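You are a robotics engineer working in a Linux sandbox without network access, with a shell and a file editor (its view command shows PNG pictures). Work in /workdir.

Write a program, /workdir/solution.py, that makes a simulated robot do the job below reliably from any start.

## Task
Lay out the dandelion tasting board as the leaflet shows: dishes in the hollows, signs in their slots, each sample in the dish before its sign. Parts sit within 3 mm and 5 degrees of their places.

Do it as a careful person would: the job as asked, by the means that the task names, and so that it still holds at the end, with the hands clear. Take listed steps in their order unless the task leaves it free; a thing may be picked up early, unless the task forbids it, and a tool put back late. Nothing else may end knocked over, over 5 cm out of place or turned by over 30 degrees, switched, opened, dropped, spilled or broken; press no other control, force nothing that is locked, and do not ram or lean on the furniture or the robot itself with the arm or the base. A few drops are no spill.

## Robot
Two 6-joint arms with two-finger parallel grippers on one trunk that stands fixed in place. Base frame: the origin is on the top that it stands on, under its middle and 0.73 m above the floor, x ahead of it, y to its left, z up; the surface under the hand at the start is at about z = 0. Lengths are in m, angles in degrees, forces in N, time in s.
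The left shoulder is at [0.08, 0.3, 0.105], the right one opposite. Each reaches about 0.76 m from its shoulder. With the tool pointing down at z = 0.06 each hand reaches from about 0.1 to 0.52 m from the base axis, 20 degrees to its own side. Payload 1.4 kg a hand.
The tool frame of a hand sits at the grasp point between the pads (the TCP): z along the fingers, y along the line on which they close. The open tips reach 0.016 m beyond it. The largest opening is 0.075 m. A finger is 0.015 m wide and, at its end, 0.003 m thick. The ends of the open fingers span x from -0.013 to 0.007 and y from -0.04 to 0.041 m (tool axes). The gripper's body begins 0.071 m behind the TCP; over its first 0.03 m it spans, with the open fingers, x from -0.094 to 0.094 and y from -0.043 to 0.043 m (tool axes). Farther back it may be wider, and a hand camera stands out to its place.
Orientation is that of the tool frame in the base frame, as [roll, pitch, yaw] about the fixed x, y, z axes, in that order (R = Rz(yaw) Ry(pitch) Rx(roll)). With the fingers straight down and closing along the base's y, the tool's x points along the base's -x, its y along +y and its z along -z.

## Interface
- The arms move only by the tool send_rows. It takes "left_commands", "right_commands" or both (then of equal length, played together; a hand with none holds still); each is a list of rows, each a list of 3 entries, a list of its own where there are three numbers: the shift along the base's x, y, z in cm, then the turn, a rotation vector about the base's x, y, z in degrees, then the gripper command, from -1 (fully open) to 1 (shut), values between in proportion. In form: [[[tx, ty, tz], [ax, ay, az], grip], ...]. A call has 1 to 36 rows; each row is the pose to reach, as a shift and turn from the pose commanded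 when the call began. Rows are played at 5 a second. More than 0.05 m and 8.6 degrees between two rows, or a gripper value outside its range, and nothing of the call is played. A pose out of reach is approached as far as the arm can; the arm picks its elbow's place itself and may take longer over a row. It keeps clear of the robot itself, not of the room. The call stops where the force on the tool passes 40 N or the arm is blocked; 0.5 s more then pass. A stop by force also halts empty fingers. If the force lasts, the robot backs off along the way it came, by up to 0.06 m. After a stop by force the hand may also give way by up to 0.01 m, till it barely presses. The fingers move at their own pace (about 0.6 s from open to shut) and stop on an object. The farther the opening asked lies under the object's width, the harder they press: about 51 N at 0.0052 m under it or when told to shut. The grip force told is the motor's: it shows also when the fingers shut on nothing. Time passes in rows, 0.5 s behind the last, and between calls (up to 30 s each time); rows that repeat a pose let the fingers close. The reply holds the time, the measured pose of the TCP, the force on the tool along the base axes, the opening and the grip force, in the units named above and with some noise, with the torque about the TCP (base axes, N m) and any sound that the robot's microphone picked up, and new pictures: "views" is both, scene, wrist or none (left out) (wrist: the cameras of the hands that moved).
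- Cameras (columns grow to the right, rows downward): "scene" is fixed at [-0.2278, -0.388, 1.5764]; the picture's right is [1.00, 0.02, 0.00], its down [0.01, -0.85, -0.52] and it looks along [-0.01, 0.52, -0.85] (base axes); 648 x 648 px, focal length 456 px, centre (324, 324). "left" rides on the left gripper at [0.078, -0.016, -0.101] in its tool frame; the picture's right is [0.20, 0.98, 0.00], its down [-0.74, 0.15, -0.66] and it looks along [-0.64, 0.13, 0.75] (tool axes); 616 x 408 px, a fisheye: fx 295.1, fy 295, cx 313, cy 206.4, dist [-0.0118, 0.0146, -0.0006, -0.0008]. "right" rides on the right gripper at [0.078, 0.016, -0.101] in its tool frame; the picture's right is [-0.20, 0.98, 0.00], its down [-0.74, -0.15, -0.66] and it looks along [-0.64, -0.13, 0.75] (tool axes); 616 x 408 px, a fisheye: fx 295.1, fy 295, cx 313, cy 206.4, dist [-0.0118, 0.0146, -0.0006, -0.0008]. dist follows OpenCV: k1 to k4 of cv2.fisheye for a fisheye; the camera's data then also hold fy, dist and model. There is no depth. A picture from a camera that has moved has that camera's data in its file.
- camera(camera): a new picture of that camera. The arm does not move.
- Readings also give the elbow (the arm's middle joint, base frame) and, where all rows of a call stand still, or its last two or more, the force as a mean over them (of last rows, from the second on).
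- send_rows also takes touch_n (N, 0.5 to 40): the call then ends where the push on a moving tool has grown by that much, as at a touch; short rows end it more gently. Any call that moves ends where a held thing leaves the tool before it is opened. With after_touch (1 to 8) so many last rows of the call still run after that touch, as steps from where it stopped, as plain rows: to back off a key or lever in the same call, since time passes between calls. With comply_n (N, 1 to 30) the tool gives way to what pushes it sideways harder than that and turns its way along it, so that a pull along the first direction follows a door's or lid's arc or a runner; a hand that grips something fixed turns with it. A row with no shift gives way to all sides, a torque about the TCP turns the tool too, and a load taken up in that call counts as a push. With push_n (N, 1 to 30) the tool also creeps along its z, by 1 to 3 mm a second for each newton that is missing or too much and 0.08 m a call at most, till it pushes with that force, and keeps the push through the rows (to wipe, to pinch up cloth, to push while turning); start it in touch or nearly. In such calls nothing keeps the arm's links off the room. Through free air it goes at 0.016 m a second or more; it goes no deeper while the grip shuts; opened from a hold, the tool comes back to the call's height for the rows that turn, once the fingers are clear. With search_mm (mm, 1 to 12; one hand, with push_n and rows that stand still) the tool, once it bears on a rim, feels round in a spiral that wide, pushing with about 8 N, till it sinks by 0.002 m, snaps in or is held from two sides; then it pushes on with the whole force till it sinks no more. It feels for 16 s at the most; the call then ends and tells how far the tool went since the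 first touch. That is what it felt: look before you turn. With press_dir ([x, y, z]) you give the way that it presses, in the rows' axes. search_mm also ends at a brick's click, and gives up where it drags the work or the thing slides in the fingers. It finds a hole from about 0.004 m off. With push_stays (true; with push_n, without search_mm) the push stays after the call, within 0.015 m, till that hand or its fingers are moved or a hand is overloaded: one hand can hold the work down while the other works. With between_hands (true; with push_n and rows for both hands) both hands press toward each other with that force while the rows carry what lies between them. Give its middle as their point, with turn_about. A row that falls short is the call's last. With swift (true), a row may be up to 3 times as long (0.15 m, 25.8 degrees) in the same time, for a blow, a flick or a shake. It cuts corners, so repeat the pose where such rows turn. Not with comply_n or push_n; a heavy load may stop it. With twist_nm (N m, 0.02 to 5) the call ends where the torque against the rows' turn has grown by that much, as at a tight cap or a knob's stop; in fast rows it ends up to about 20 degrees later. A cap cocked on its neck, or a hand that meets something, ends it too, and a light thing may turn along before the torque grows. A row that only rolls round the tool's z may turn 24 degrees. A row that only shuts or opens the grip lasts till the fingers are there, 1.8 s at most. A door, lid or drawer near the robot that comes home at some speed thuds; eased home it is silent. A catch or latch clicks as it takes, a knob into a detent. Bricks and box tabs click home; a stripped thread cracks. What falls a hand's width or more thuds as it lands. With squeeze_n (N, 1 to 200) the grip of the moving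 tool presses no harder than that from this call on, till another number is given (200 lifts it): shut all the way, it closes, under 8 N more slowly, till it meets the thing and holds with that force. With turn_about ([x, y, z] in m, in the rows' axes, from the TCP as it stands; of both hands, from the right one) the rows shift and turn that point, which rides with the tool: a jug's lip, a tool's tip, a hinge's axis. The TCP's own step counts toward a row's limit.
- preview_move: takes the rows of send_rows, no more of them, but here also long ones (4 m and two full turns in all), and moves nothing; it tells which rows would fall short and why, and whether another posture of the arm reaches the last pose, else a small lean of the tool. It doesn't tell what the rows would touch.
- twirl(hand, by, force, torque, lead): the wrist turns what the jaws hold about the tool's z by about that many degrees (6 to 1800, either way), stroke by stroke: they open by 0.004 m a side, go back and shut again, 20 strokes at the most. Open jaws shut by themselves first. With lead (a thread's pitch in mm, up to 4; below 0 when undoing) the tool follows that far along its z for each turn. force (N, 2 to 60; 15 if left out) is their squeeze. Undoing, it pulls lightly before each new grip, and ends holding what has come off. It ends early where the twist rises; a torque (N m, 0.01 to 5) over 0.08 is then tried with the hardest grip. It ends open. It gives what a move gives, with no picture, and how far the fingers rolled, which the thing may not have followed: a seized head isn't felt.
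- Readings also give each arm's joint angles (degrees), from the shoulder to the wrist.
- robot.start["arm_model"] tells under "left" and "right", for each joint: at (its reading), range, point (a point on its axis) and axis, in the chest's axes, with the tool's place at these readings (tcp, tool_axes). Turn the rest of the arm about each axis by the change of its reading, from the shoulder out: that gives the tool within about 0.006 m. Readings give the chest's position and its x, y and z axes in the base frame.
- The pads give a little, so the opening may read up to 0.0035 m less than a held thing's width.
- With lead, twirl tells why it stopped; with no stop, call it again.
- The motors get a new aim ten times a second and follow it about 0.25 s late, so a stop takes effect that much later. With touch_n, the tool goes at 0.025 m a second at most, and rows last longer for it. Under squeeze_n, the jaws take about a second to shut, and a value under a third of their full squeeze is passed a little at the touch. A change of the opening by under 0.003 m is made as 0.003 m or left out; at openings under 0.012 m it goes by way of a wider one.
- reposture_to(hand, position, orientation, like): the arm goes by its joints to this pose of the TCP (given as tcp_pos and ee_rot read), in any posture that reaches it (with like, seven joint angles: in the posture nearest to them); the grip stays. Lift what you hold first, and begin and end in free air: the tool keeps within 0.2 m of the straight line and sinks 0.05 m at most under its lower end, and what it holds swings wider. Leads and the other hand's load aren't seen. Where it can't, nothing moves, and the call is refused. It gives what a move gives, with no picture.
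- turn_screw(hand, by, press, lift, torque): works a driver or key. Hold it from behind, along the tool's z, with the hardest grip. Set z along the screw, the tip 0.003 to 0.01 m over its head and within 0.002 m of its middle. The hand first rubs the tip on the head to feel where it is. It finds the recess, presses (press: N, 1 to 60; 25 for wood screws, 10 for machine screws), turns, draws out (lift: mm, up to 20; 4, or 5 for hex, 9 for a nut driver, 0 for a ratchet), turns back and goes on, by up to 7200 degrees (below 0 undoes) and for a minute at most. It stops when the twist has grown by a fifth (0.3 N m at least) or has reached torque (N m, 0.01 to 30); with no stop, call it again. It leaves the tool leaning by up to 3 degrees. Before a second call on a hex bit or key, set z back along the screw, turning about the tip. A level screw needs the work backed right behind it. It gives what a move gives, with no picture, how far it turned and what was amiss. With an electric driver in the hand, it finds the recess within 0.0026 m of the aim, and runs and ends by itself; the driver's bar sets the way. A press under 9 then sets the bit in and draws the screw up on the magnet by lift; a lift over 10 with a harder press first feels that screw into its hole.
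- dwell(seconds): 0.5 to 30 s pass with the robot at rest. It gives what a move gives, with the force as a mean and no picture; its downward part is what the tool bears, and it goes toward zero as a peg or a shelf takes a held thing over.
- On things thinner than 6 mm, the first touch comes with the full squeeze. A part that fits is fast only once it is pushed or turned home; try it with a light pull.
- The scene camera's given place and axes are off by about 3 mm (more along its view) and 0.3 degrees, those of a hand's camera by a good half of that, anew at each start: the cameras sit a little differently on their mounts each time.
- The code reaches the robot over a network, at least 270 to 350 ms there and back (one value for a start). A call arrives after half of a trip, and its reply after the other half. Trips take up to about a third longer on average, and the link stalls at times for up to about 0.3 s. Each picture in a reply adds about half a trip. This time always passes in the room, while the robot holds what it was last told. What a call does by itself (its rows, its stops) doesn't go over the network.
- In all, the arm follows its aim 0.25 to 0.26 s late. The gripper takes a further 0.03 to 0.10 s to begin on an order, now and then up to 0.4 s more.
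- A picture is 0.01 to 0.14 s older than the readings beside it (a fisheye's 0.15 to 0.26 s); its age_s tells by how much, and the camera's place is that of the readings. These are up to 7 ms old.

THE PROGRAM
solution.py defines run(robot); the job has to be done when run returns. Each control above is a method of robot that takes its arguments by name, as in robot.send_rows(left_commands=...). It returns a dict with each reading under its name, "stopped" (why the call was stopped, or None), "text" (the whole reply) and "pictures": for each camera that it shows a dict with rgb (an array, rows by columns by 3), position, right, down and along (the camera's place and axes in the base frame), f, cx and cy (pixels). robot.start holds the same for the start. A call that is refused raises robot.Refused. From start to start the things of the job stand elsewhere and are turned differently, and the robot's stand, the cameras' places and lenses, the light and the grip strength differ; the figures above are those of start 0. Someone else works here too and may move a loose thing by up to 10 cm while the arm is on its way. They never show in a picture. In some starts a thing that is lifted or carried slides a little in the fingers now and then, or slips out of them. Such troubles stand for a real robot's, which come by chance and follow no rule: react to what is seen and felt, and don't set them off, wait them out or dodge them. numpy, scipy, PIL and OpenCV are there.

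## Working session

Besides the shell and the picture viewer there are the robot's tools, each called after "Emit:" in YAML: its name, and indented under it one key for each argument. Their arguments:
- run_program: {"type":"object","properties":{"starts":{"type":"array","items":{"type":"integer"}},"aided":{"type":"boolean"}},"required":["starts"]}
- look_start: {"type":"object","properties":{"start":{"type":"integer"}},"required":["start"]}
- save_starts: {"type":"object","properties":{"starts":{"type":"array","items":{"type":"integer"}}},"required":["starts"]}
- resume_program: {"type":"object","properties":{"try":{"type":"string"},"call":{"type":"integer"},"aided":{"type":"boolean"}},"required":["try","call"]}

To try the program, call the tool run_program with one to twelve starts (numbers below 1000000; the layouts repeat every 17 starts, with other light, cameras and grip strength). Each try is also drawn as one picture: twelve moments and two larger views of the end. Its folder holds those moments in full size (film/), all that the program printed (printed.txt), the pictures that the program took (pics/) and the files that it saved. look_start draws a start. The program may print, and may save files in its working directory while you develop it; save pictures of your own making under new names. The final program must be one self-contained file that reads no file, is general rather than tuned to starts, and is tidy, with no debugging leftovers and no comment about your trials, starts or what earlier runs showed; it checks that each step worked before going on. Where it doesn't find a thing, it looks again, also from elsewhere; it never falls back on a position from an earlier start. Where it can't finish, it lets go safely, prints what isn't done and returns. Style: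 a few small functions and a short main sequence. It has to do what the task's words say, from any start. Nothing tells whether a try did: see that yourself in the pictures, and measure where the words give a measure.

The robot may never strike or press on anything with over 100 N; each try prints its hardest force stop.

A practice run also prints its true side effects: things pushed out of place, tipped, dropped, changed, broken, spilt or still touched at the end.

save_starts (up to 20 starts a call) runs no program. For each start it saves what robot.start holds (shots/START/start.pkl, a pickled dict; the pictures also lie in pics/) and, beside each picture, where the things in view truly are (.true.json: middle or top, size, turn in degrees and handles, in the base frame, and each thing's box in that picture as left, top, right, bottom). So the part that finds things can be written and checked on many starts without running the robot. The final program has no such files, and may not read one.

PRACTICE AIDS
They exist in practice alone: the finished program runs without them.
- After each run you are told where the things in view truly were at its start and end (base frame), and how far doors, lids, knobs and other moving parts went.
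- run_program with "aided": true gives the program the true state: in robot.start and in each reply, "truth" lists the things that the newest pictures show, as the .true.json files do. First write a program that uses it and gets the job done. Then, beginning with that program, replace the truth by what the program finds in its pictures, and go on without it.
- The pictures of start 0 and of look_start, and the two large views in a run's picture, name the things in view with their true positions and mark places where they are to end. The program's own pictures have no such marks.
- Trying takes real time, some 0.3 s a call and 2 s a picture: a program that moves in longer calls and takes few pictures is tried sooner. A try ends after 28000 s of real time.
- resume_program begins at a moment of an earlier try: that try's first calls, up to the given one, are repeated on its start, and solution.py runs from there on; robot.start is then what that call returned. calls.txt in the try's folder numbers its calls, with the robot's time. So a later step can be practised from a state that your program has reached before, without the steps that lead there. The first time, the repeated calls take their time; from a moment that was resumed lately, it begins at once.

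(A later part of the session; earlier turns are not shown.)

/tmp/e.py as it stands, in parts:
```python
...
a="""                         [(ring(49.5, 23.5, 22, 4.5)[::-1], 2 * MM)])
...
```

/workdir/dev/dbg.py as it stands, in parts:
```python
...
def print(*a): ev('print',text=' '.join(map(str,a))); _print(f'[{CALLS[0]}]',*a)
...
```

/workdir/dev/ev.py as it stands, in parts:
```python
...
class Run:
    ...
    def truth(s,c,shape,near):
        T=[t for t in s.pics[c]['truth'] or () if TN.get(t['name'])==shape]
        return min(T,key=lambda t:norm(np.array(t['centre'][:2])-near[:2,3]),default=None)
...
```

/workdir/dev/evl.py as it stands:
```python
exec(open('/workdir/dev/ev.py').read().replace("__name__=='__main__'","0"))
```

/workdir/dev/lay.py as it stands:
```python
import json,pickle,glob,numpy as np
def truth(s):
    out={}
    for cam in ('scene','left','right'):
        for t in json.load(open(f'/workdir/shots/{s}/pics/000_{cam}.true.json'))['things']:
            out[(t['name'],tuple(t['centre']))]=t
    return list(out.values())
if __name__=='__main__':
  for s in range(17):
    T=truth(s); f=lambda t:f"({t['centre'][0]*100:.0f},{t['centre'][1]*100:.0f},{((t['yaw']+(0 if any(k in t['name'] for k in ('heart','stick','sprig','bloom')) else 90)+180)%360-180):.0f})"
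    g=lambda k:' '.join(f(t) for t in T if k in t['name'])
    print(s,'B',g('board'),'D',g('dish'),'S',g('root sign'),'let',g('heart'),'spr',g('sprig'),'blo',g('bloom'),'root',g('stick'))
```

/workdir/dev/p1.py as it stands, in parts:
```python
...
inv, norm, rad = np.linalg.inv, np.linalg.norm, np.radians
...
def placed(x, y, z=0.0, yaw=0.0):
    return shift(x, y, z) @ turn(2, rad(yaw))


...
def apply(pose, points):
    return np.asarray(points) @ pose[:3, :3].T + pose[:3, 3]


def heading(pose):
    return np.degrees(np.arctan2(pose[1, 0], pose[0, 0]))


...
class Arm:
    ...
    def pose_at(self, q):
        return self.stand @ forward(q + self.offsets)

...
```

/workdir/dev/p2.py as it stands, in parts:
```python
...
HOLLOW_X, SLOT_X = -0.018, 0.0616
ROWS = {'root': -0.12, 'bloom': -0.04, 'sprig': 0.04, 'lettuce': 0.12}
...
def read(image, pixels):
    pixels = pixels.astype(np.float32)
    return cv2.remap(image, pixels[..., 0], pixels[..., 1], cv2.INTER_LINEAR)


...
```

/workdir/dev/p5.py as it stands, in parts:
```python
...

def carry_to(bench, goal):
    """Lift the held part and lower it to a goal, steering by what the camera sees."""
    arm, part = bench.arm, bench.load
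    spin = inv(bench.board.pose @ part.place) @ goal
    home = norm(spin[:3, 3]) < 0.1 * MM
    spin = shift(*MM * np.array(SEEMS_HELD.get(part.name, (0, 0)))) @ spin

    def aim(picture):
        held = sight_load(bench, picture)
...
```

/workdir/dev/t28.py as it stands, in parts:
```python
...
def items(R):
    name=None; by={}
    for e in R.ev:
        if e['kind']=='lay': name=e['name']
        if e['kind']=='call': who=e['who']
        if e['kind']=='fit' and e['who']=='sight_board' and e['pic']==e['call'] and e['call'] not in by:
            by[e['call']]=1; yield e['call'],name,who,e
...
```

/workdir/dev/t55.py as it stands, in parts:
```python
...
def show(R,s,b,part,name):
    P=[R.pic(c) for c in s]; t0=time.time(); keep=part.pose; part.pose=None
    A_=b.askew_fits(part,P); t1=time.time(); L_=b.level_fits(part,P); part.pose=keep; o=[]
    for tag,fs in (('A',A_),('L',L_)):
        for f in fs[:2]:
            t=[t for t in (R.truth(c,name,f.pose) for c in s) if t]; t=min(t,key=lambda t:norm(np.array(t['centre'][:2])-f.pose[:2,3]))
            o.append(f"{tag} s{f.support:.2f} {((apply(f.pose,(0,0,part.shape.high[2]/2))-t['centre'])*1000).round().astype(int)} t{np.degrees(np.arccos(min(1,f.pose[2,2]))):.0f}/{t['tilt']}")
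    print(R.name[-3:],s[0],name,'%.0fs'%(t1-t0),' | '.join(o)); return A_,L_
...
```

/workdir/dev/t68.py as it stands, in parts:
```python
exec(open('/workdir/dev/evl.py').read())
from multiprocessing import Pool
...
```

```bash
cd /workdir/dev; cat p2.py
```

```text
# ---------------------------------------------------------------- what the things look like

# Colours as (log R/G, log B/G), measured against the grey of the gripper.
COLOURS = {
    'grey': [(0, 0)], 'table': [(0.07, -0.16), (0.03, -0.11), (0.11, -0.21)],
    'wood': [(0.19, -0.16), (0.24, -0.22)], 'brick': [(0.35, -0.15)],
    'root': [(0.18, -0.29), (0.23, -0.37)], 'sprig': [(-0.3, -0.58), (-0.38, -0.8), (-0.5, -1.2)],
    'lettuce': [(-0.05, -0.16), (-0.09, -0.33), (-0.17, -0.55), (-0.23, -0.85)],
    'bloom': [(0.02, -0.75), (0.07, -1.1), (0.13, -1.5)], 'yellow': [(0.2, -1.1), (0.18, -0.85)],
    'red': [(0.72, -0.09), (0.55, -0.07)], 'green': [(-0.41, -0.37)], 'blue': [(-0.32, 0.38)],
}
BOARD_TOP, HOLLOW_FLOOR, SLOT_FLOOR = 0.026, 0.020, 0.010
DISH_FLOOR = HOLLOW_FLOOR + 0.004
HOLLOW_X, SLOT_X = -0.018, 0.0616
ROWS = {'root': -0.12, 'bloom': -0.04, 'sprig': 0.04, 'lettuce': 0.12}


def grid(xs, ys, zs):
    """Every point with these coordinates, which are given in millimetres."""
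    return np.array(list(itertools.product(xs, ys, zs))) * MM


def ring(half_x, half_y, z, corner=0.0):
    """Corners of a level rounded rectangle, given in millimetres, anticlockwise."""
    angles = rad([0, 45, 90] if corner else [0])
    return MM * np.array([(sx * (half_x - corner) + corner * np.cos(a + k * np.pi / 2),
                           sy * (half_y - corner) + corner * np.sin(a + k * np.pi / 2), z)
                          for k, (sx, sy) in enumerate([(1, 1), (-1, 1), (-1, -1), (1, -1)]) for a in angles])


def spindle(sections, squash):
    """Body along x through oval sections (x, y, z, half width), given in millimetres."""
    return MM * np.array([(x, y + r * np.cos(a), z + squash * r * np.sin(a))
                          for x, y, z, r in sections for a in rad(np.arange(0, 360, 30))])


def dots(starts, ends, spacing):
    """Evenly spread points on segments, and the segments' directions there."""
    lengths = norm(ends - starts, axis=1)
    marks = np.arange(spacing / 2, lengths.sum(), spacing)
    index = np.searchsorted(np.cumsum(lengths), marks)
    ways = ((ends - starts) / lengths[:, None])[index]
    return ends[index] - ways * (np.cumsum(lengths)[index] - marks)[:, None], ways


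def around(corners, spacing=4 * MM):
    return dots(corners, np.roll(corners, -1, axis=0), spacing)


class Shape:
    """Convex parts of one colour, lines with the bright side on their left, and a search pattern."""

    def __init__(self, colour, parts, inside=(), outside=(), lines=(), spacing=2 * MM, ragged=2):
        self.colour, self.spacing, self.ragged = colour, spacing, ragged
        self.parts = [ConvexHull(part) for part in parts]
        self.lines = [np.hstack(around(line, step)) for line, step in lines]
        self.inside, self.outside = np.array(inside), np.array(outside)
        self.corners = np.vstack(parts)
        self.low, self.high = self.corners.min(0), self.corners.max(0)
        self.middle = np.mean(inside if len(inside) else self.corners, axis=0)
        self.bulk = {'sprig': 10, 'lettuce': 5}.get(colour, 0) * MM  # where along x most of its colour lies

    def probes(self):
        """Points of the search pattern, and their weights."""
        inside, outside = len(self.inside), len(self.outside)
        return np.r_[self.inside, self.outside], np.r_[[1 / inside] * inside, [-1 / outside] * outside]

    def crossed(self, eye, points, margin=0.0):
        """For each part: how far toward each point a ray from the eye enters it (inf: never)."""
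        entries = []
        for part in self.parts:
            planes = part.equations
            slope = (points - eye) @ planes[:, :3].T
            hit = (margin - planes[:, :3] @ eye - planes[:, 3]) / np.where(slope == 0, 1e-12, slope)
            enter, leave = np.where(slope < 0, hit, 0).max(1), np.where(slope >= 0, hit, np.inf).min(1)
            entries.append(np.where(enter < leave, enter, np.inf))
        return np.array(entries)

    def showing(self, planes, eye):
        return planes @ np.r_[eye, 1] > 0

    def outline(self, eye):
        """Points of the silhouette seen from the eye, with directions that leave it on their left."""
        found = []
        for number, part in enumerate(self.parts):
            facing = self.showing(part.equations, eye)
            face, corner = np.nonzero(facing[:, None] & ~facing[part.neighbors])
            a, b = (part.points[part.simplices[face, (corner + k) % 3]] for k in (1, 2))
            points, ways = dots(a, b, self.spacing)
            ways *= np.sign(np.sum(np.cross(ways, part.points.mean(0) - points) * (eye - points), 1))[:, None]
            covered = np.isfinite(np.delete(self.crossed(eye, points, -0.3 * MM), number, 0)).any(0)
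            found.append(np.c_[points, ways][~covered])
        return np.vstack(found)

    def marks(self, eye):
        """Groups of edge marks as seen from the eye, each with the feature that rises across them."""
        return [(line, 'light') for line in self.lines] + [(self.outline(eye), self.colour)]


class Board(Shape):
    """Told by its hollows, its slots and the edges of its top; its sides mirror the table."""

    def outline(self, eye):
        marks = super().outline(eye)
        return marks[marks[:, 2] > BOARD_TOP - MM]


class Dish(Shape):
    """Four bright walls on a floor, told by their silhouette and by the rim where it hides the floor."""

    def __init__(self):
        walls = [grid((a, b), (-24, 24), (0, 22)) for a, b in ((-52, -48), (48, 52))]
        walls += [grid((-50, 50), (a, b), (0, 22)) for a, b in ((-26, -22), (22, 26))]
        super().__init__(None, walls + [grid((-48, 48), (-22, 22), (0, 1))], around(ring(50.8, 24.8, 22, 6))[0],
                         np.r_[around(ring(57, 31, 22, 9))[0], around(ring(45, 19, 22, 3))[0]],
                         [(ring(49.4, 23.4, 22, 4.5)[::-1], 2 * MM)])
        bevel = ring(49.65, 23.65, 0, 3.5)
        self.body = Shape(None, [np.r_[bevel, ring(52.15, 26.15, 2.5, 6), ring(52.15, 26.15, 22, 6)]])

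    def marks(self, eye):
        rim = self.lines[0]
        hiding = np.cross(rim[:, 3:], eye - rim[:, :3])[:, 2] > 0
        return [(self.body.outline(eye), 'light'), (rim[hiding], 'light')]


class Sample(Shape):
    def __init__(self, colour, bodies, half_width, middle, ragged=2):
        length = np.abs(np.vstack(bodies)[:, 0]).max() / MM
        inside = around(ring(length - 9, half_width - 7, middle, min(half_width - 8, 9)))[0]
        outside = around(ring(length + 9, half_width + 11, middle, half_width + 5))[0]
        super().__init__(colour, bodies, inside, outside, ragged=ragged)


class Root(Sample):
    """Its cut ends are pale, so the colour of the bark ends at their upper edges."""

    def showing(self, planes, eye):
        return super().showing(planes, eye) & (planes[:, 3] > -0.035)


class Lettuce(Sample):
    """Its pale half is told by brightness and its green half by colour."""

    def marks(self, eye):
        marks = self.outline(eye)
        return [(marks[marks[:, 0] < 0], 'light'), (marks[marks[:, 0] >= 0], self.colour)]


def sign_shape(colour):
    parts = [grid((-3, 3), (-23, 23), (38, 64)), grid((-3, 3), (-7, 7), (0, 45))]
    inside = np.r_[grid([0], range(-18, 19, 6), (41, 61)), grid([0], (-19, 19), [51]), grid([0], [0], [26])]
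    outside = np.r_[grid([0], (-30, 30), (41, 51, 61)), grid([0], (-16, 16), [26]), grid([0], (-15, 0, 15), [78])]
    return Shape(colour, parts, inside, outside, spacing=1.2 * MM)


def finger(side, gap, sections):
    return np.array([(x, side * (gap / 2 / MM + y), z) for z, far, near, thick in sections
                     for x in (far, near) for y in (0, thick)]) * MM


# Sections of a finger in the tool frame: z, far x, near x, thickness.
FINGER = [(16, -7, 6, 2.5), (-11, -27, 7, 6.5), (-53, -42, 6.5, 24.5), (-70, -48, 7, 27)]
# Sections of the long samples: x, y, z, half width.
ROOT = [(-44.9, 1, 11, 10.3), (-26.2, 2.7, 10.8, 9.1), (-12.5, 1.8, 10.6, 9.2), (3.4, -1.1, 9.7, 8.6),
        (20.4, -3.8, 8.5, 8.1), (42.5, -2.8, 9.6, 7.2)]
SPRIG = [(-29.2, -0.5, 8, 1), (-20, -0.7, 7.4, 7.3), (-10.8, -1.1, 8.3, 8.9), (8.8, -1, 9.1, 15.1),
         (20.2, 0.2, 10.1, 14.3), (33, 0.9, 7.5, 13.5), (42.5, 2.5, 10, 6)]
LETTUCE = [(-42.5, -0.3, 9, 7.4), (-27.1, -0.4, 11.4, 13.1), (-4.1, -0.6, 13.1, 16.4), (4.3, -0.6, 13.5, 17.6),
           (23, -0.2, 12.6, 15.4), (32.5, -0.4, 11.8, 12.4), (41.9, 0.3, 9.6, 5.4)]
BLOOM = [(3, 12), (13.2, 21), (18, 13)]  # z, radius
HOLES = [(ring(53, 27.3, 26)[::-1] + (HOLLOW_X, y, 0), 5 * MM) for y in ROWS.values()]
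SLOTS = [(ring(3.5, 7.5, 26)[::-1] + (SLOT_X, y, 0), 1.5 * MM) for y in ROWS.values()]

BOARD = Board('wood', [grid((-85, 85), (-170, 170), (0, 26))], around(ring(76, 160, 26), 0.01)[0],
              around(ring(112, 190, 26), 0.01)[0], HOLES + SLOTS, spacing=5 * MM)
DISH = Dish()
SIGNS = {'root': sign_shape('red'), 'bloom': sign_shape('yellow'),
         'sprig': sign_shape('green'), 'lettuce': sign_shape('blue')}
SAMPLES = {
    'sprig': Sample('sprig', [spindle(SPRIG[:3], 0.6), spindle(SPRIG[2:], 0.6)], 14, 10, 5),
    'lettuce': Lettuce('lettuce', [spindle(LETTUCE, 0.85)], 17, 14),
    'root': Root('root', [spindle(ROOT[k:k + 2], 0.93) for k in range(5)], 11, 10),
    'bloom': Sample('bloom', [np.vstack([ring(r + 0.1, r + 0.1, z, r) for z, r in BLOOM])], 20, 11, 6),
}


class Thing:
    """A shape at a pose. A part of the set also has a kind and a place in the board's frame."""

    def __init__(self, name, shape, pose=None, kind=None, place=None):
        self.name, self.shape, self.pose, self.kind, self.place = name, shape, pose, kind, place
        self.tried = []  # tilts of the grasps that have not worked on it

    def covers(self, pose):
        """Whether a pose lies over or under this thing."""
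        return bool(np.all(np.abs(apply(inv(self.pose), pose[:3, 3]))[:2] < self.shape.high[:2]))


# ---------------------------------------------------------------- pictures

def read(image, pixels):
    pixels = pixels.astype(np.float32)
    return cv2.remap(image, pixels[..., 0], pixels[..., 1], cv2.INTER_LINEAR)


class Picture:
    """The arm's newest wrist picture."""

    def __init__(self, arm):
        self.arm, self.joints, self.view = arm, arm.true_joints(), arm.reply['pictures']['left']
        self.free = self.free_of_gripper(arm.opening())

    def camera(self):
        return self.arm.pose_at(self.joints) @ self.arm.mount

    def pixels(self, points):
        """Where points in the camera's frame show."""
        view, off = self.view, np.maximum(np.hypot(points[..., 0], points[..., 1]), 1e-9)
        angle = np.arctan2(off, points[..., 2])
        bent = angle * np.polyval([*view['dist'][::-1], 1], np.minimum(angle, 1.3)**2)
        return points[..., :2] * (bent / off)[..., None] * (view['f'], view['fy']) + (view['cx'], view['cy'])

    def free_of_gripper(self, gap):
        free = np.zeros(self.view['rgb'].shape[:2], np.uint8)
        cv2.circle(free, (round(self.view['cx']), round(self.view['cy'])), 318, 1, -1)
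        free[315:, 100:500] = free[:1] = free[-1:] = free[:, :1] = free[:, -1:] = 0
        for side, k in itertools.product((-1, 1), range(len(FINGER) - 1)):
            spots = self.pixels(apply(inv(self.arm.mount), finger(side, gap, FINGER[k:k + 2])))
            cv2.fillConvexPoly(free, cv2.convexHull(spots.round().astype(np.int32)), 0)
        return cv2.erode(free, np.ones((5, 5), np.uint8)).astype(np.float32)

    @functools.lru_cache(maxsize=3)
    def rgb(self):
        return cv2.GaussianBlur(self.view['rgb'].astype(np.float32), (0, 0), 0.6) + 4

    @functools.lru_cache(maxsize=3)
    def tint(self):
        tint = np.log(self.rgb()[..., ::2] / self.rgb()[..., 1:2])
        return np.maximum(tint - np.median(tint[360:400, 220:400], axis=(0, 1)), np.float32([-9, -1.5]))

    def feature(self, name):
        """Brightness ('light'), thin bright lines (None), or likeness to a colour from 0 to 1."""
        def distance(tints):
            red, blue = cv2.split(self.tint())
            return functools.reduce(np.minimum, (cv2.magnitude(red - u, 0.7 * (blue - v)) for u, v in tints))

        if name == 'light':
            return np.log(self.rgb().mean(2))
        if name is None:
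            ridges = cv2.morphologyEx(self.feature('light'), cv2.MORPH_TOPHAT, np.ones((11, 11)))
            return np.clip(ridges / 0.3, 0, 1) * (norm(self.tint() - COLOURS['table'][1], axis=2) < 0.12)
        other = distance([tint for key, tints in COLOURS.items() if key != name for tint in tints])
        return np.clip(2 * other / (other + distance(COLOURS[name])) - 0.5, 0, 1)


def search(pictures, shape, height, centre, radius, count=1):
    """The best (score, pose) matches of a shape that stands at this height near the centre."""
    cell = (5 if shape is BOARD else 2) * MM
    probes, weights = shape.probes()
    size = int(norm(probes[:, :2], axis=1).max() / cell) + 2
    span = np.arange(-int(radius / cell) - size, int(radius / cell) + size + 1) * cell
    xs, ys = np.meshgrid(centre[0] + span, centre[1] + span)
    layers = {z: top_view(pictures, shape.colour, np.dstack([xs, ys, np.full_like(xs, height + z)]))
              for z in np.unique(probes[:, 2])}
    best, yaws = np.full(xs.shape, -1.0), np.zeros(xs.shape)
    for yaw in range(-90, 90, 6 if shape in (BOARD, DISH) else 12):
        cells = np.round(apply(placed(0, 0, 0, yaw), probes)[:, :2] / cell).astype(int) + size
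        score = 0
        for z, layer in layers.items():
            kernel, own = np.zeros((2 * size + 1,) * 2, np.float32), probes[:, 2] == z
            np.add.at(kernel, (cells[own, 1], cells[own, 0]), weights[own])
            score = score + cv2.filter2D(layer, -1, kernel, borderType=cv2.BORDER_CONSTANT)
        best, yaws = np.maximum(best, score), np.where(score > best, yaw, yaws)
    best[np.hypot(xs - centre[0], ys - centre[1]) > radius] = -1
    found = []
    for _ in range(count):
        at = np.unravel_index(best.argmax(), best.shape)
        found.append((best[at], placed(xs[at], ys[at], height, yaws[at])))
        best[np.hypot(xs - xs[at], ys - ys[at]) < 0.05] = -1
    return found


def tumble(pictures, shape, pose, turns):
    """Shake a shape about a rough pose, by so many degrees at first, until it covers its colour in all pictures."""
    probes, weights = shape.probes()
    spread, random, best = np.r_[[0.012] * 3, rad(turns)], np.random.default_rng(0), np.zeros((1, 6))
    centre = pose @ shift(*shape.middle)
    for scale in 0.8**np.arange(12):
        trials = random.choice(best, 3000) + scale * spread * random.normal(size=(3000, 6))
        points = (probes - shape.middle) @ Rotation.from_rotvec(-trials[:, 3:]).as_matrix() + trials[:, None, :3]
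        score = sum(read(picture.free * (picture.feature(shape.colour) - 0.5),
                         picture.pixels(apply(inv(picture.camera()) @ centre, points))) for picture in pictures)
        best = trials[np.argsort(-score @ weights)[:150]]
    return centre @ to_pose(best[0]) @ shift(*-shape.middle)


def top_view(pictures, feature, points):
    """A feature (less one half) at points of the world, blended from all pictures that show them."""
    total, weight = 0, 1e-9
    for picture in pictures:
        local = apply(inv(picture.camera()), points)
        pixels = picture.pixels(local)
        trust = read(picture.free, pixels) / (np.sum(local**2, -1) / 0.04)**3
        total, weight = total + trust * (read(picture.feature(feature), pixels) - 0.5), weight + trust
    return cv2.GaussianBlur((total / weight).astype(np.float32), (0, 0), 0.6)


def find_edges(picture, marks, feature, to_camera, reach):
    """Look for an edge across each mark (point and direction), up to `reach` pixels away.

    Gives the pixels found, the normals and a weight: 0 for no edge, -1 where the view is blocked.
    """
    at = picture.pixels(apply(to_camera, marks[:, :3]))
    way = picture.pixels(apply(to_camera, marks[:, :3] + 1e-4 * marks[:, 3:])) - at
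    normals = way[:, ::-1] * (1, -1) / norm(way, axis=1)[:, None]
    steps = np.arange(-reach - 3, reach + 3.1, 0.5)
    across = at[:, None] + steps[:, None] * normals[:, None]
    profile, free = read(picture.feature(feature), across), read(picture.free, across) > 0.99
    rise = (profile[:, 8:-4] - profile[:, 4:-8]) * (free[:, 8:-4] & free[:, 4:-8])
    rise = gaussian_filter1d(rise, 0.8, axis=0) / (0.25 if feature == 'light' else 0.6)
    peak = np.argmax(rise * np.exp(-0.5 * (steps[6:-6] / (0.8 * reach))**2), axis=1)
    rows = np.arange(len(marks))[:, None]
    strength = rise[rows[:, 0], peak]
    # The edge lies where the colour is halfway between those on its two sides.
    half = 3 if feature == 'light' else 5
    colours = read(picture.rgb(), across[rows, peak[:, None] + 6 + np.arange(-half, half + 1)])
    change = colours[:, -1:] - colours[:, :1]
    share = np.sum((colours - colours[:, :1]) * change, 2) / np.maximum(np.sum(change**2, 2), 1)
    offset = steps[peak + 6] + 0.5 * (half + 0.5 - np.clip(share, 0, 1).sum(1))
    weight = np.where(free[:, len(steps) // 2], np.minimum(strength, 1) * (strength > 0.25), -1)
    return np.c_[at + offset[:, None] * normals, normals, weight]


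def measure(picture, shape, pose, others, reach):
    """The marks of a shape that the camera can see, each with the pixel, normal and weight of an edge near it."""
    camera, found = picture.camera(), [np.zeros((0, 8))]
    for marks, feature in shape.marks(apply(inv(pose), camera[:3, 3])):
        if len(marks):
            found.append(np.c_[marks[:, :3], find_edges(picture, marks, feature, inv(camera) @ pose, reach)])
    found = np.vstack(found)
    for other in others:
        local = inv(other.pose)
        margin = (-1 if other.shape is BOARD else 2.5 if shape is BOARD else 1) * MM
        entry = other.shape.crossed(apply(local, camera[:3, 3]), apply(local @ pose, found[:, :3]), margin)
        found = found[(entry >= 1).all(0)]
    return found[found[:, 7] >= 0]


Fit = collections.namedtuple('Fit', 'pose support count information')


def fit(pictures, shape, pose, spread, others=(), reaches=(12, 8, 5, 3, 2), pivot=(0, 0, 0)):
    """Move a shape until its edges lie on those in the pictures.

    `spread` says how far off the given pose may be: millimetres along its axes, then degrees
    about them, through the pivot.
    """
    def moved(step):
        return pose @ shift(*pivot) @ to_pose(step) @ inv(shift(*pivot))

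    def misses(step):
        return np.concatenate([np.sum((picture.pixels(apply(camera @ moved(step), marks[:, :3])) - marks[:, 3:5])
                                      * marks[:, 5:7], 1) for picture, camera, marks in zip(pictures, cameras, edges)])

    spread = np.r_[MM * np.array(spread[:3]), rad(spread[3:])]
    cameras, step = [inv(picture.camera()) for picture in pictures], np.zeros(6)
    for reach in np.maximum(reaches, shape.ragged):
        edges = [measure(picture, shape, moved(step), others, reach) for picture in pictures]
        weights = np.vstack(edges)[:, 7]
        if len(weights) < 20:
            return Fit(pose, 0.0, 0, np.zeros((6, 6)))
        for _ in range(4):
            miss = misses(step)
            slopes = np.array([misses(step + nudge) - miss for nudge in 1e-5 * np.eye(6)]) / 1e-5
            weighted = slopes * weights / shape.ragged**2 / (1 + (miss / max(0.8 * reach, 1.5))**2)**2
            information = weighted @ slopes.T
            step -= np.linalg.solve(information + np.diag(spread**-2.0), weighted @ miss + step / spread**2)
    agree = (weights > 0) & (np.abs(miss) < 0.75 * reach)
    return Fit(moved(step), agree.mean(), agree.sum(), information)


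def centred(picture, shape, pose):
    """The pose of a ragged round shape, moved to the middle of where its colour shows brightly."""
    points = grid(range(-26, 27), range(-26, 27), [13])
    points = points[norm(points[:, :2], axis=1) < 26 * MM]
    pixels = picture.pixels(apply(inv(picture.camera()) @ pose, points))[None]
    light, colour = (read(picture.feature(name), pixels)[0] for name in ('light', shape.colour))
    return pose @ shift(*np.average(points[:, :2], 0, colour * (light > np.percentile(light, 75) - 0.7) + 1e-9))
```

```bash
cd /workdir/dev; cat ev.py; cat t24.py; ls /workdir/runs | tail -30
```

```text
exec(open('/workdir/dev/off.py').read())
SHP={'board':BOARD,'dish':DISH,'fingers':FINGERS,**{k+' sign':v for k,v in SIGNS.items()},**SAMPLES}
TN={'tasting board':'board','tasting dish':'dish','root sign':'root sign','flower sign':'bloom sign','leaf sign':'sprig sign','lettuce sign':'lettuce sign','lettuce heart':'lettuce','root stick':'root','dandelion leaf sprig':'sprig','dandelion bloom':'bloom'}
class Run:
    def __init__(s,name):
        name=sorted(glob.glob(f'/workdir/runs/{name}*'),key=len)[0]; s.name=name
        s.D=pickle.load(open(name+'/ev.pkl','rb')); s.ev=s.D['ev']; s.a=A(s.D['state']); s.pics={e['call']:e for e in s.ev if e['kind']=='pic'}
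    def file(s,c):
        F=sorted((f for f in glob.glob(s.name+'/pics/*_left.png')),key=lambda f:int(os.path.basename(f).split('_')[0]))[1:]; L=[e['call'] for e in s.ev if e['kind']=='call' and e.get('pic')] or list(s.pics); return F[L.index(c)]
    def pic(s,c):
        e=s.pics[c]; p=s.a.pic(dict(q=e['q'],opening=e['opening'],view={**e['view'],'rgb':cv2.imdecode(e['view']['rgb'],1) if e['view']['rgb'] is not None else cv2.imread(s.file(c))[:,:,::-1].copy()})); p.id=c; return p
    def truth(s,c,shape,near):
        T=[t for t in s.pics[c]['truth'] or () if TN.get(t['name'])==shape]
        return min(T,key=lambda t:norm(np.array(t['centre'][:2])-near[:2,3]),default=None)
    def log(s,lo=0,hi=9999,fits=True,calls=False):
        for e in s.ev:
            if not lo<=e['call']<=hi: continue
            k=e['kind']
            if k=='lay': print(e['call'],'LAY',e['name'])
            if k=='print': print(e['call'],'PRINT',e['text'])
            if k=='reach': print(e['call'],'  settle',e.get('who'),e['miss']*1000,'goal',e['goal'][:3,3]*1000,'tilt %.0f'%np.degrees(np.arccos(-e['goal'][2,2])))
            if k=='call' and (calls or e['reply']['stopped'] or 'heard' in e['reply']['text'] or 'grip' in e['who']):
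                r=e['reply']; print(e['call'],'   call',e['n'],'/'.join(e['who'][-4:-1]),np.array(r['left_tcp_pos'])*1000,'F',r['left_wrist_force'],'op',r['left_opening'],r['left_grip_force'],r['stopped'] or '')
            if k=='fit' and e['who'] not in ('<listcomp>','<genexpr>','mount_error','sightings') and e['pic']==e['call'] and fits:
                t=s.truth(e['pic'],e['shape'],e['pose']); x=''
                if t:
                    c=apply(e['pose'],(0,0,SHP[e['shape']].high[2]/2)); x='err %s %.1f tilt %s/%.1f'%((c-t['centre'])*1000,(heading(e['pose'])-t['yaw']-(0 if e['shape'] in SAMPLES else 90)+90)%180-90,t.get('tilt'),np.degrees(np.arccos(min(1,e['pose'][2,2]))))
                print(e['call'],'  fit',e['who'],e['shape'],'s%.2f n%d'%(e['support'],e['count']),'moved',err(e['start'],e['pose']).round(1),x)
    def show(s,calls,sc=1,crop=None,n=3):
        ims=[]
        for c in calls:
            p=s.pic(c); F=[e for e in s.ev if e['kind']=='fit' and e['pic']==c and e['shape']!='fingers']
            im=overlay(p,[(SHP[e['shape']],e['pose'],(255,0,255) if e['shape']!='board' else (0,255,255)) for e in F],sc,None)
            if crop: x,y,w,h=[int(v*sc) for v in crop]; im=im[y:y+h,x:x+w].copy()
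            cv2.putText(im,str(c),(3,14),0,.5,(255,255,0),1); ims.append(im)
        sheet(ims,n)
if __name__=='__main__' and len(sys.argv)>1:
    R=Run(sys.argv[1]); R.log(*[int(v) for v in sys.argv[2:]])
exec(open('/workdir/dev/off.py').read())
import lay as L
D0=pickle.load(open('ds0.pkl','rb')); D0={k:D0[k] for k in ('first','mount','errors')}
def bench_for(s):
    a=A(D0,False); a.allows=lambda *k:True; b=Bench(a); T=true_things(dict(truth=L.truth(s)))
    b.board.pose=[t for t in T if t.shape is BOARD][0].pose
    for p in b.parts:
        c=[t for t in T if t.shape is p.shape]
        if c: p.pose=c[0].pose; T.remove(c[0])
    b.holder.pose=level(np.mean([s.pose for s in b.signs],0)); b.signs.sort(key=lambda sign: apply(inv(b.holder.pose), sign.pose[:3, 3])[0])
    return b
def desc(g): return f"{np.degrees(np.arctan2(g.tool[0,2],-g.tool[2,2])):.0f}"+(f"L{np.degrees(np.arcsin(g.tool[1,2])):.0f}" if abs(g.tool[1,2])>.01 else '')+f"c{g.cost:.0f}"
def do(b,p):
    o=[]
    for k in range(3):
        try: g,fr,goal=plan(b.arm,p,p.pose,b.board.pose@p.place,b.obstacles(p))
        except Trouble as e: o.append(p.name[:3]+'FAIL'); p.pose=b.board.pose@p.place; break
        final=b.board.covers(goal)
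        o.append(p.name[:1]+('FLIP' if p in b.signs and (apart(fr,p.pose)[1]>9 or apart(goal,b.board.pose@p.place)[1]>9) else '')+desc(g)+('' if final else f'>({goal[0,3]:.2f},{goal[1,3]:.2f},{heading(goal):.0f})')); p.pose=goal
        if final: break
    return o
if __name__=='__main__':
  for s in range(17):
    b=bench_for(s); t0=time.time(); b.dishes.sort(key=lambda d:norm(d.pose[:2,3]-BASE[:2]))
    for d,y in zip(b.dishes,ROWS.values()): d.place=shift(HOLLOW_X,y,HOLLOW_FLOOR)
    G=[]; b.find=lambda p:None
    def take_hold(b,sign,g): G.append('DRAW '+sign.name[:3]+desc(g)); b.held=inv(g.tool); b.arm.P=sign.pose@g.tool; b.arm.pose=lambda:b.arm.P; b.arm.settle=lambda P,*a:setattr(b.arm,'P',P); sign.tried.append(0)
    def let_go(b): pass
    D=[x for p in b.dishes for x in do(b,p)]; draw_holder(b,b.holder.pose)
    print(s,*D,*G,' '.join(x for p in b.signs+b.samples if p.pose is not None for x in do(b,p)),f'{time.time()-t0:.0f}s')
026_start196
026_start197
026_start198
026_start199
026_start200
027_start201
027_start202
027_start203
027_start204
027_start205
027_start206
027_start207
027_start208
027_start209
027_start210
028_start211
028_start212
028_start213
028_start214
028_start215
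028_start216
028_start217
028_start218
028_start219
028_start220
029_start216
029_start233
dead
x19_start104
x19_start113
```

```bash
cd /workdir/dev; cat off.py; python3 t24.py 2>&1 | tail -20; python3 - <<'E'
exec(open('/workdir/dev/evl.py').read().replace("__name__=='__main__'","0"))
R=Run('029_start233')
R.show([166,167,168,170,177,192],sc=3,crop=(210,100,190,170),n=3)
E
```

```text
import pickle,glob,time,sys,os
os.chdir('/workdir/dev')
for f in ('p1.py','p2.py','p3.py','p4.py','p5.py'):
    if os.path.exists(f): exec(compile(open(f).read(),f,'exec'))
np.set_printoptions(precision=2,suppress=True,linewidth=200)
class A(Arm):
    def __init__(s,D,cal=True): s.first_joints=D['first']; s.given_mount=D['mount']; s.set_errors(D['errors'] if cal else np.zeros(18))
    def true_joints(s): return s.q
    def pic(s,sh): s.q=sh['q']; s.reply={'pictures':{'left':sh['view']},'left_opening':sh['opening']}; return Picture(s)
def true_things(D):
    out=[]
    for t in D['truth']:
        n=t['name']; c=t['centre']
        sh={'tasting board':BOARD,'tasting dish':DISH,'root sign':SIGNS['root'],'flower sign':SIGNS['bloom'],'leaf sign':SIGNS['sprig'],'lettuce sign':SIGNS['lettuce'],'lettuce heart':SAMPLES['lettuce'],'root stick':SAMPLES['root'],'dandelion leaf sprig':SAMPLES['sprig'],'dandelion bloom':SAMPLES['bloom']}.get(n)
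        if sh: out.append(Thing(n,sh,placed(c[0],c[1],t['foot_top_z'][0],t['yaw']+(0 if sh in SAMPLES.values() else 90))))
    return out
def err(a,b):
    s=to_step(inv(a)@b); return np.r_[s[:3]*1000,np.degrees(s[3:])]
def overlay(pic,items,sc=2,crop=None,mask=False):
    im=pic.view['rgb'].copy()
    if mask: im[pic.free==0]//=2
    im=cv2.resize(im,None,fx=sc,fy=sc,interpolation=cv2.INTER_CUBIC); cam=pic.camera(); U=[]
    for sh,T,col in items:
        P=np.vstack([m[:,:3] for m,_ in sh.marks(apply(inv(T),cam[:3,3]))])
        u=(pic.pixels(apply(inv(cam)@T,P))+.5)*sc-.5; U.append(u)
        for p in u: cv2.circle(im,tuple(int(v) for v in p.round()),1,col,-1)
    if crop:
        c=(U[0].min(0)+U[0].max(0))/2; return cv2.getRectSubPix(im,crop,tuple(float(v) for v in c))
    return im
def sheet(ims,n,name='m.png'):
    ims=list(ims)+[np.zeros_like(ims[0])]*(-len(ims)%n)
    cv2.imwrite(name,np.vstack([np.hstack(ims[k:k+n]) for k in range(0,len(ims),n)])[:,:,::-1])
def sets(): return [(p[2:-4],pickle.load(open(p,'rb'))) for p in sorted(glob.glob('ds*.pkl'))]
0 d0c0 d0c0 d10c10 d20c30 l20c0 r20c0 b32c12 s20c0 s-8c8 l0c0 r0c0 b0c0 2s
1 d0c0 d0c0 d0c0 d30c35>(0.38,0.55,38) d0c0 r20c0 l20c0 s20c0 b20c0 s-0c0>(0.25,0.35,95) s0c0 l0c0 r0c0 b0c0 6s
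2 d0c0 d0c0 d0c0 d0c0 DRAW roo26c6 l20c0 r20c0 b32c12 s26c6 s0c0 l0c0 r0c0 b0c0 2s
3 d0c0 d0c0 d10c10 d20c25 r20c0 l20c0 b20c0 s20c0 s0c4 l0c0 r0c0 b0c0 2s
4 d0c0 d0c0 d20c20 d37c37>(0.30,0.63,54) d0c0 r20c0 l20c0 s20c0 b20c0 s0c0 l0c0 r0c0 b0c0 3s
5 d0c0 d0c0 d0c5 d0L12c36>(0.32,0.62,50) d0c0 l20c0 r20c0 b20c0 s20c0 s8c8>(0.17,0.43,130) s0c0 l0c0 r0c0 b0c0 5s
6 d0c0 d0c0 d10c10 d20c20 r20c0 l20c0 s20c0 b20c0 s0c0 l0c4 r0c0 b0c0 2s
7 d0c0 d0c0 d0c5 d20c20 l20c0 r20c0 b26c6 s20c0 s0c0 l0c0 r-0c0>(0.22,0.18,44) r0c0 b0c0 4s
8 d0c0 d0c0 d0c0 d0c0 DRAW roo26c6 r20c0 l26c6 s32c12 b38c18 s-35c35>(0.17,0.17,-110) s0c0 l0c0 r-0c0>(0.20,0.08,43) r0c0 b0c0 6s
9 d0c0 d0c0 d10c10 d20c20 DRAW roo20c0 l20c0 r20c0 b26c6 s20c0 s-0c0>(0.23,0.41,-68) s0c0 r0c0 b0c0 3s
10 d0c0 d0c0 d10c10 d30c35>(0.32,0.62,50) d0c0 r20c0 l20c0 s20c0 b20c0 s0c0 l0c0 r0c0 b0c0 3s
11 d0c0 d10c10 d20c20 d44c44>(0.32,0.62,50) d0c0 l20c0 r20c0 b26c6 s20c0 s-0c0>(0.23,0.45,121) s0c0 l0c0 r0c0 b0c0 5s
12 d0c0 d0c0 d0c0 d10c10 DRAW roo48c28 r26c6 l38c18 b48c28 s38c18 s0c0 l0c0 r-0c0>(0.20,0.16,35) r0c0 b0c0 4s
13 d0c0 d0c0 d10c10 d30c35>(0.36,0.57,42) d0c0 l20c0 r20c0 b20c0 s20c0 s-0c0>(0.27,0.45,115) s0c0 l0c0 r0c0 b0c0 5s
14 d0c0 d0c5 d0c0 d20c30 l20c0 r20c0 b20c0 s20c0 s-8c12 r0c0 b0c0 1s
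15 d0c0 d0c0 d20c20 d37c42>(0.32,0.62,50) d0c0 l20c0 r20c0 s20c0 b26c6 s0c0 l0c0 r0c0 b0c0 3s
16 d0c0 d0c0 d10c15 d30c30>(0.36,0.57,42) d0c0 r20c0 l20c0 b20c0 s20c0 s0c0 r0c0 b0c0 2s
```

View /workdir/dev/m.png

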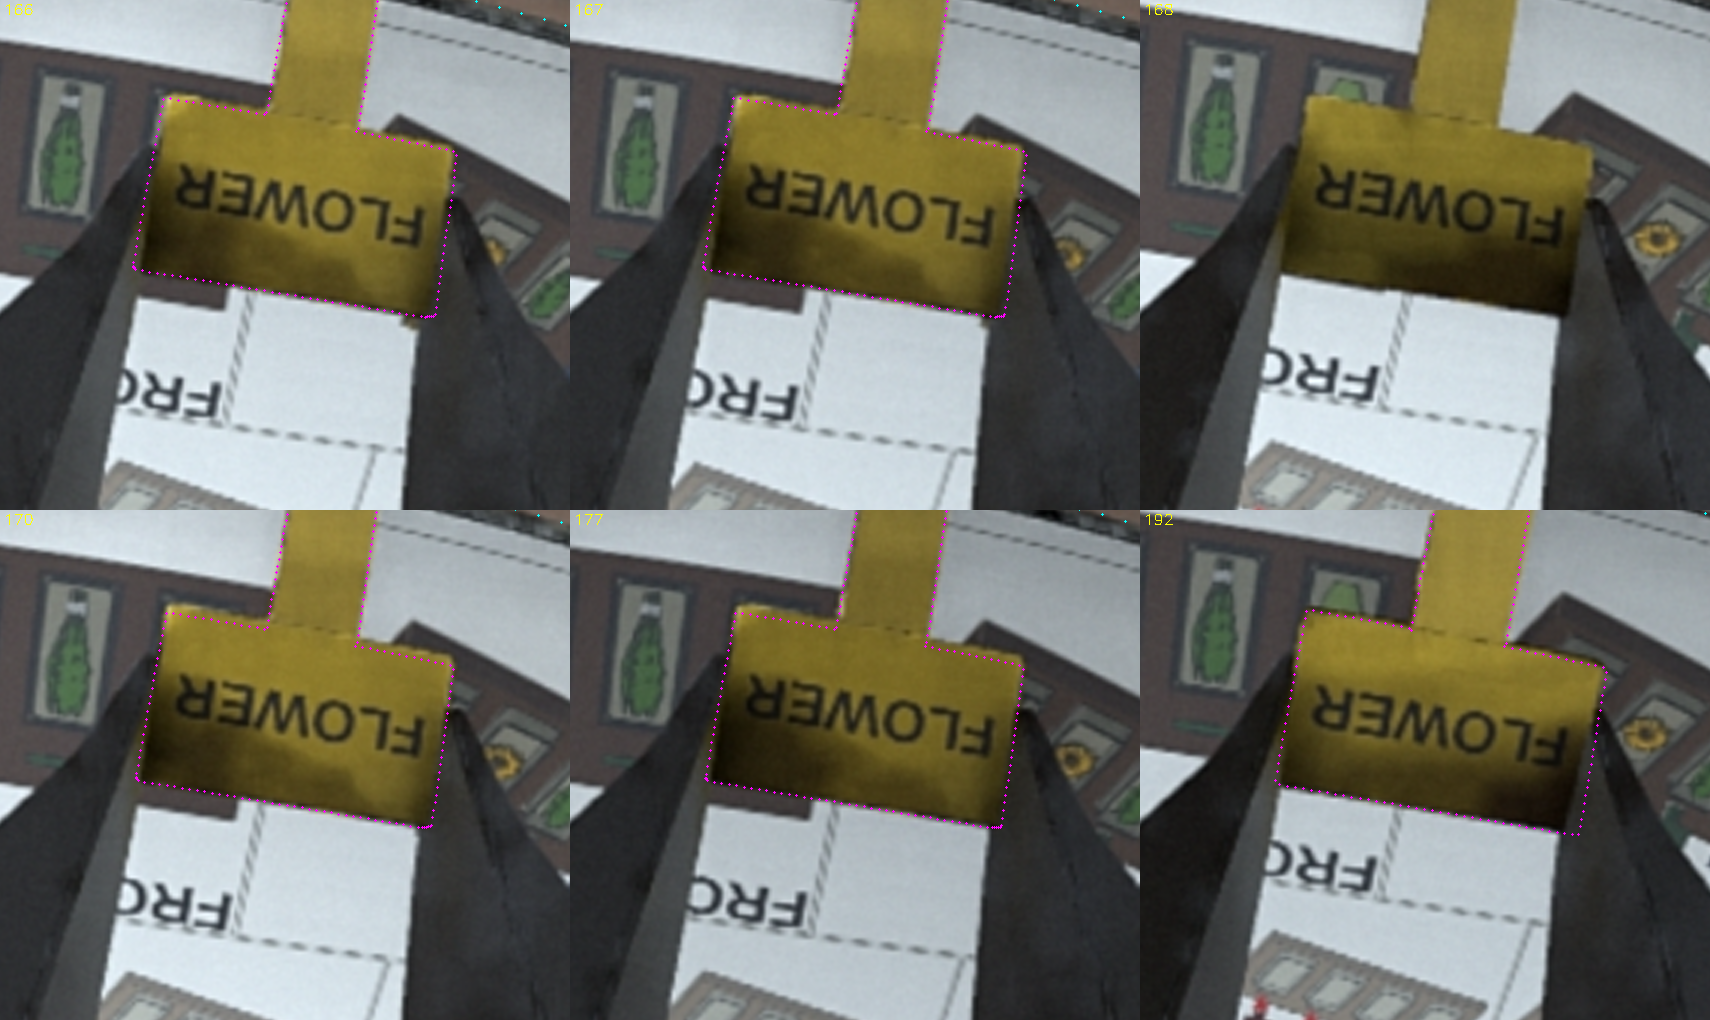

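```bash
cd /workdir/dev; cat > t70.py <<'E'
exec(open('/workdir/dev/evl.py').read().replace("__name__=='__main__'","0"))
def rows(R):
    calls={e['call']:e for e in R.ev if e['kind']=='call'}; reach={e['call']:e for e in R.ev if e['kind']=='reach'}
    B=None; out=[]
    for c,p in R.pics.items():
        T=p['truth'] or ()
        for t in T:
            if t['name']=='tasting board': B=placed(*t['centre'][:2],0,t['yaw']+90)
        if c not in calls or 'carry_to' not in calls[c]['who'] and 'sinks' not in calls[c]['who']: continue
        F=[e for e in R.ev if e['kind']=='fit' and e['pic']==c]
        S=[e for e in F if e['who']=='slid' and 'sign' in e['shape']]; Bd=[e for e in F if e['shape']=='board']
        if not S or not Bd:
            if c in reach and reach[c]['who']=='sinks': out.append((c,'   down miss z %.1f'%(reach[c]['miss'][2]*1000)))
            continue
        s=S[0]; t=R.truth(c,s['shape'],s['pose'])
        if not t: continue
        Rb=B[:3,:3].T
        y=ROWS[s['shape'].split()[0]]
        es=Rb@(apply(s['pose'],(0,0,.032))-t['centre'])*1000
        eb=Rb@(apply(Bd[0]['pose'],(SLOT_X,y,.026))-apply(B,(SLOT_X,y,.026)))*1000
        mv=err(Bd[0]['start'],Bd[0]['pose'])
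        tc=(apply(inv(B),t['centre'])-(SLOT_X,y,.058))*1000
        loc=inv(Bd[0]['pose'])@s['pose']; pitch=np.degrees(np.arcsin(loc[0,2]))
        tip=(loc[:3,3]-(SLOT_X,y,.026))*1000
        tool=R.a.pose_at(p['q']); tilt=np.degrees(np.arccos(-tool[2,2]))
        out.append((c,f"{s['shape'][:3]} T{tilt:.0f} s{s['support']:.2f} b{Bd[0]['support']:.2f} es{es.round(1)} eb{eb.round(1)} bmv{mv[:3].round(1)} | true ctr{tc.round(1)} tilt{t['tilt']} yaw{(t['yaw']+90-heading(B)+90)%180-90:.1f}| est tip{tip.round(1)} p{pitch:.1f}"))
    return out
if __name__=='__main__':
    for n in sys.argv[1:]:
        print(n)
        for c,x in rows(Run(n)): print(c,x)
E
python3 t70.py 029_start233 029_start216 | sed 's/  */ /g' | cut -c1-200
```

```text
Traceback (most recent call last):
  File "/workdir/dev/t70.py", line 1, in <module>
    exec(open('/workdir/dev/evl.py').read().replace("__name__=='__main__'","0"))
    ~~~~^^^^^^^^^^^^^^^^^^^^^^^^^^^^^^^^^^^^^^^^^^^^^^^^^^^^^^^^^^^^^^^^^^^^^^^^
  File "<string>", line 1, in <module>
  File "<string>", line 38, in <module>
ValueError: invalid literal for int() with base 10: '029_start216'
```

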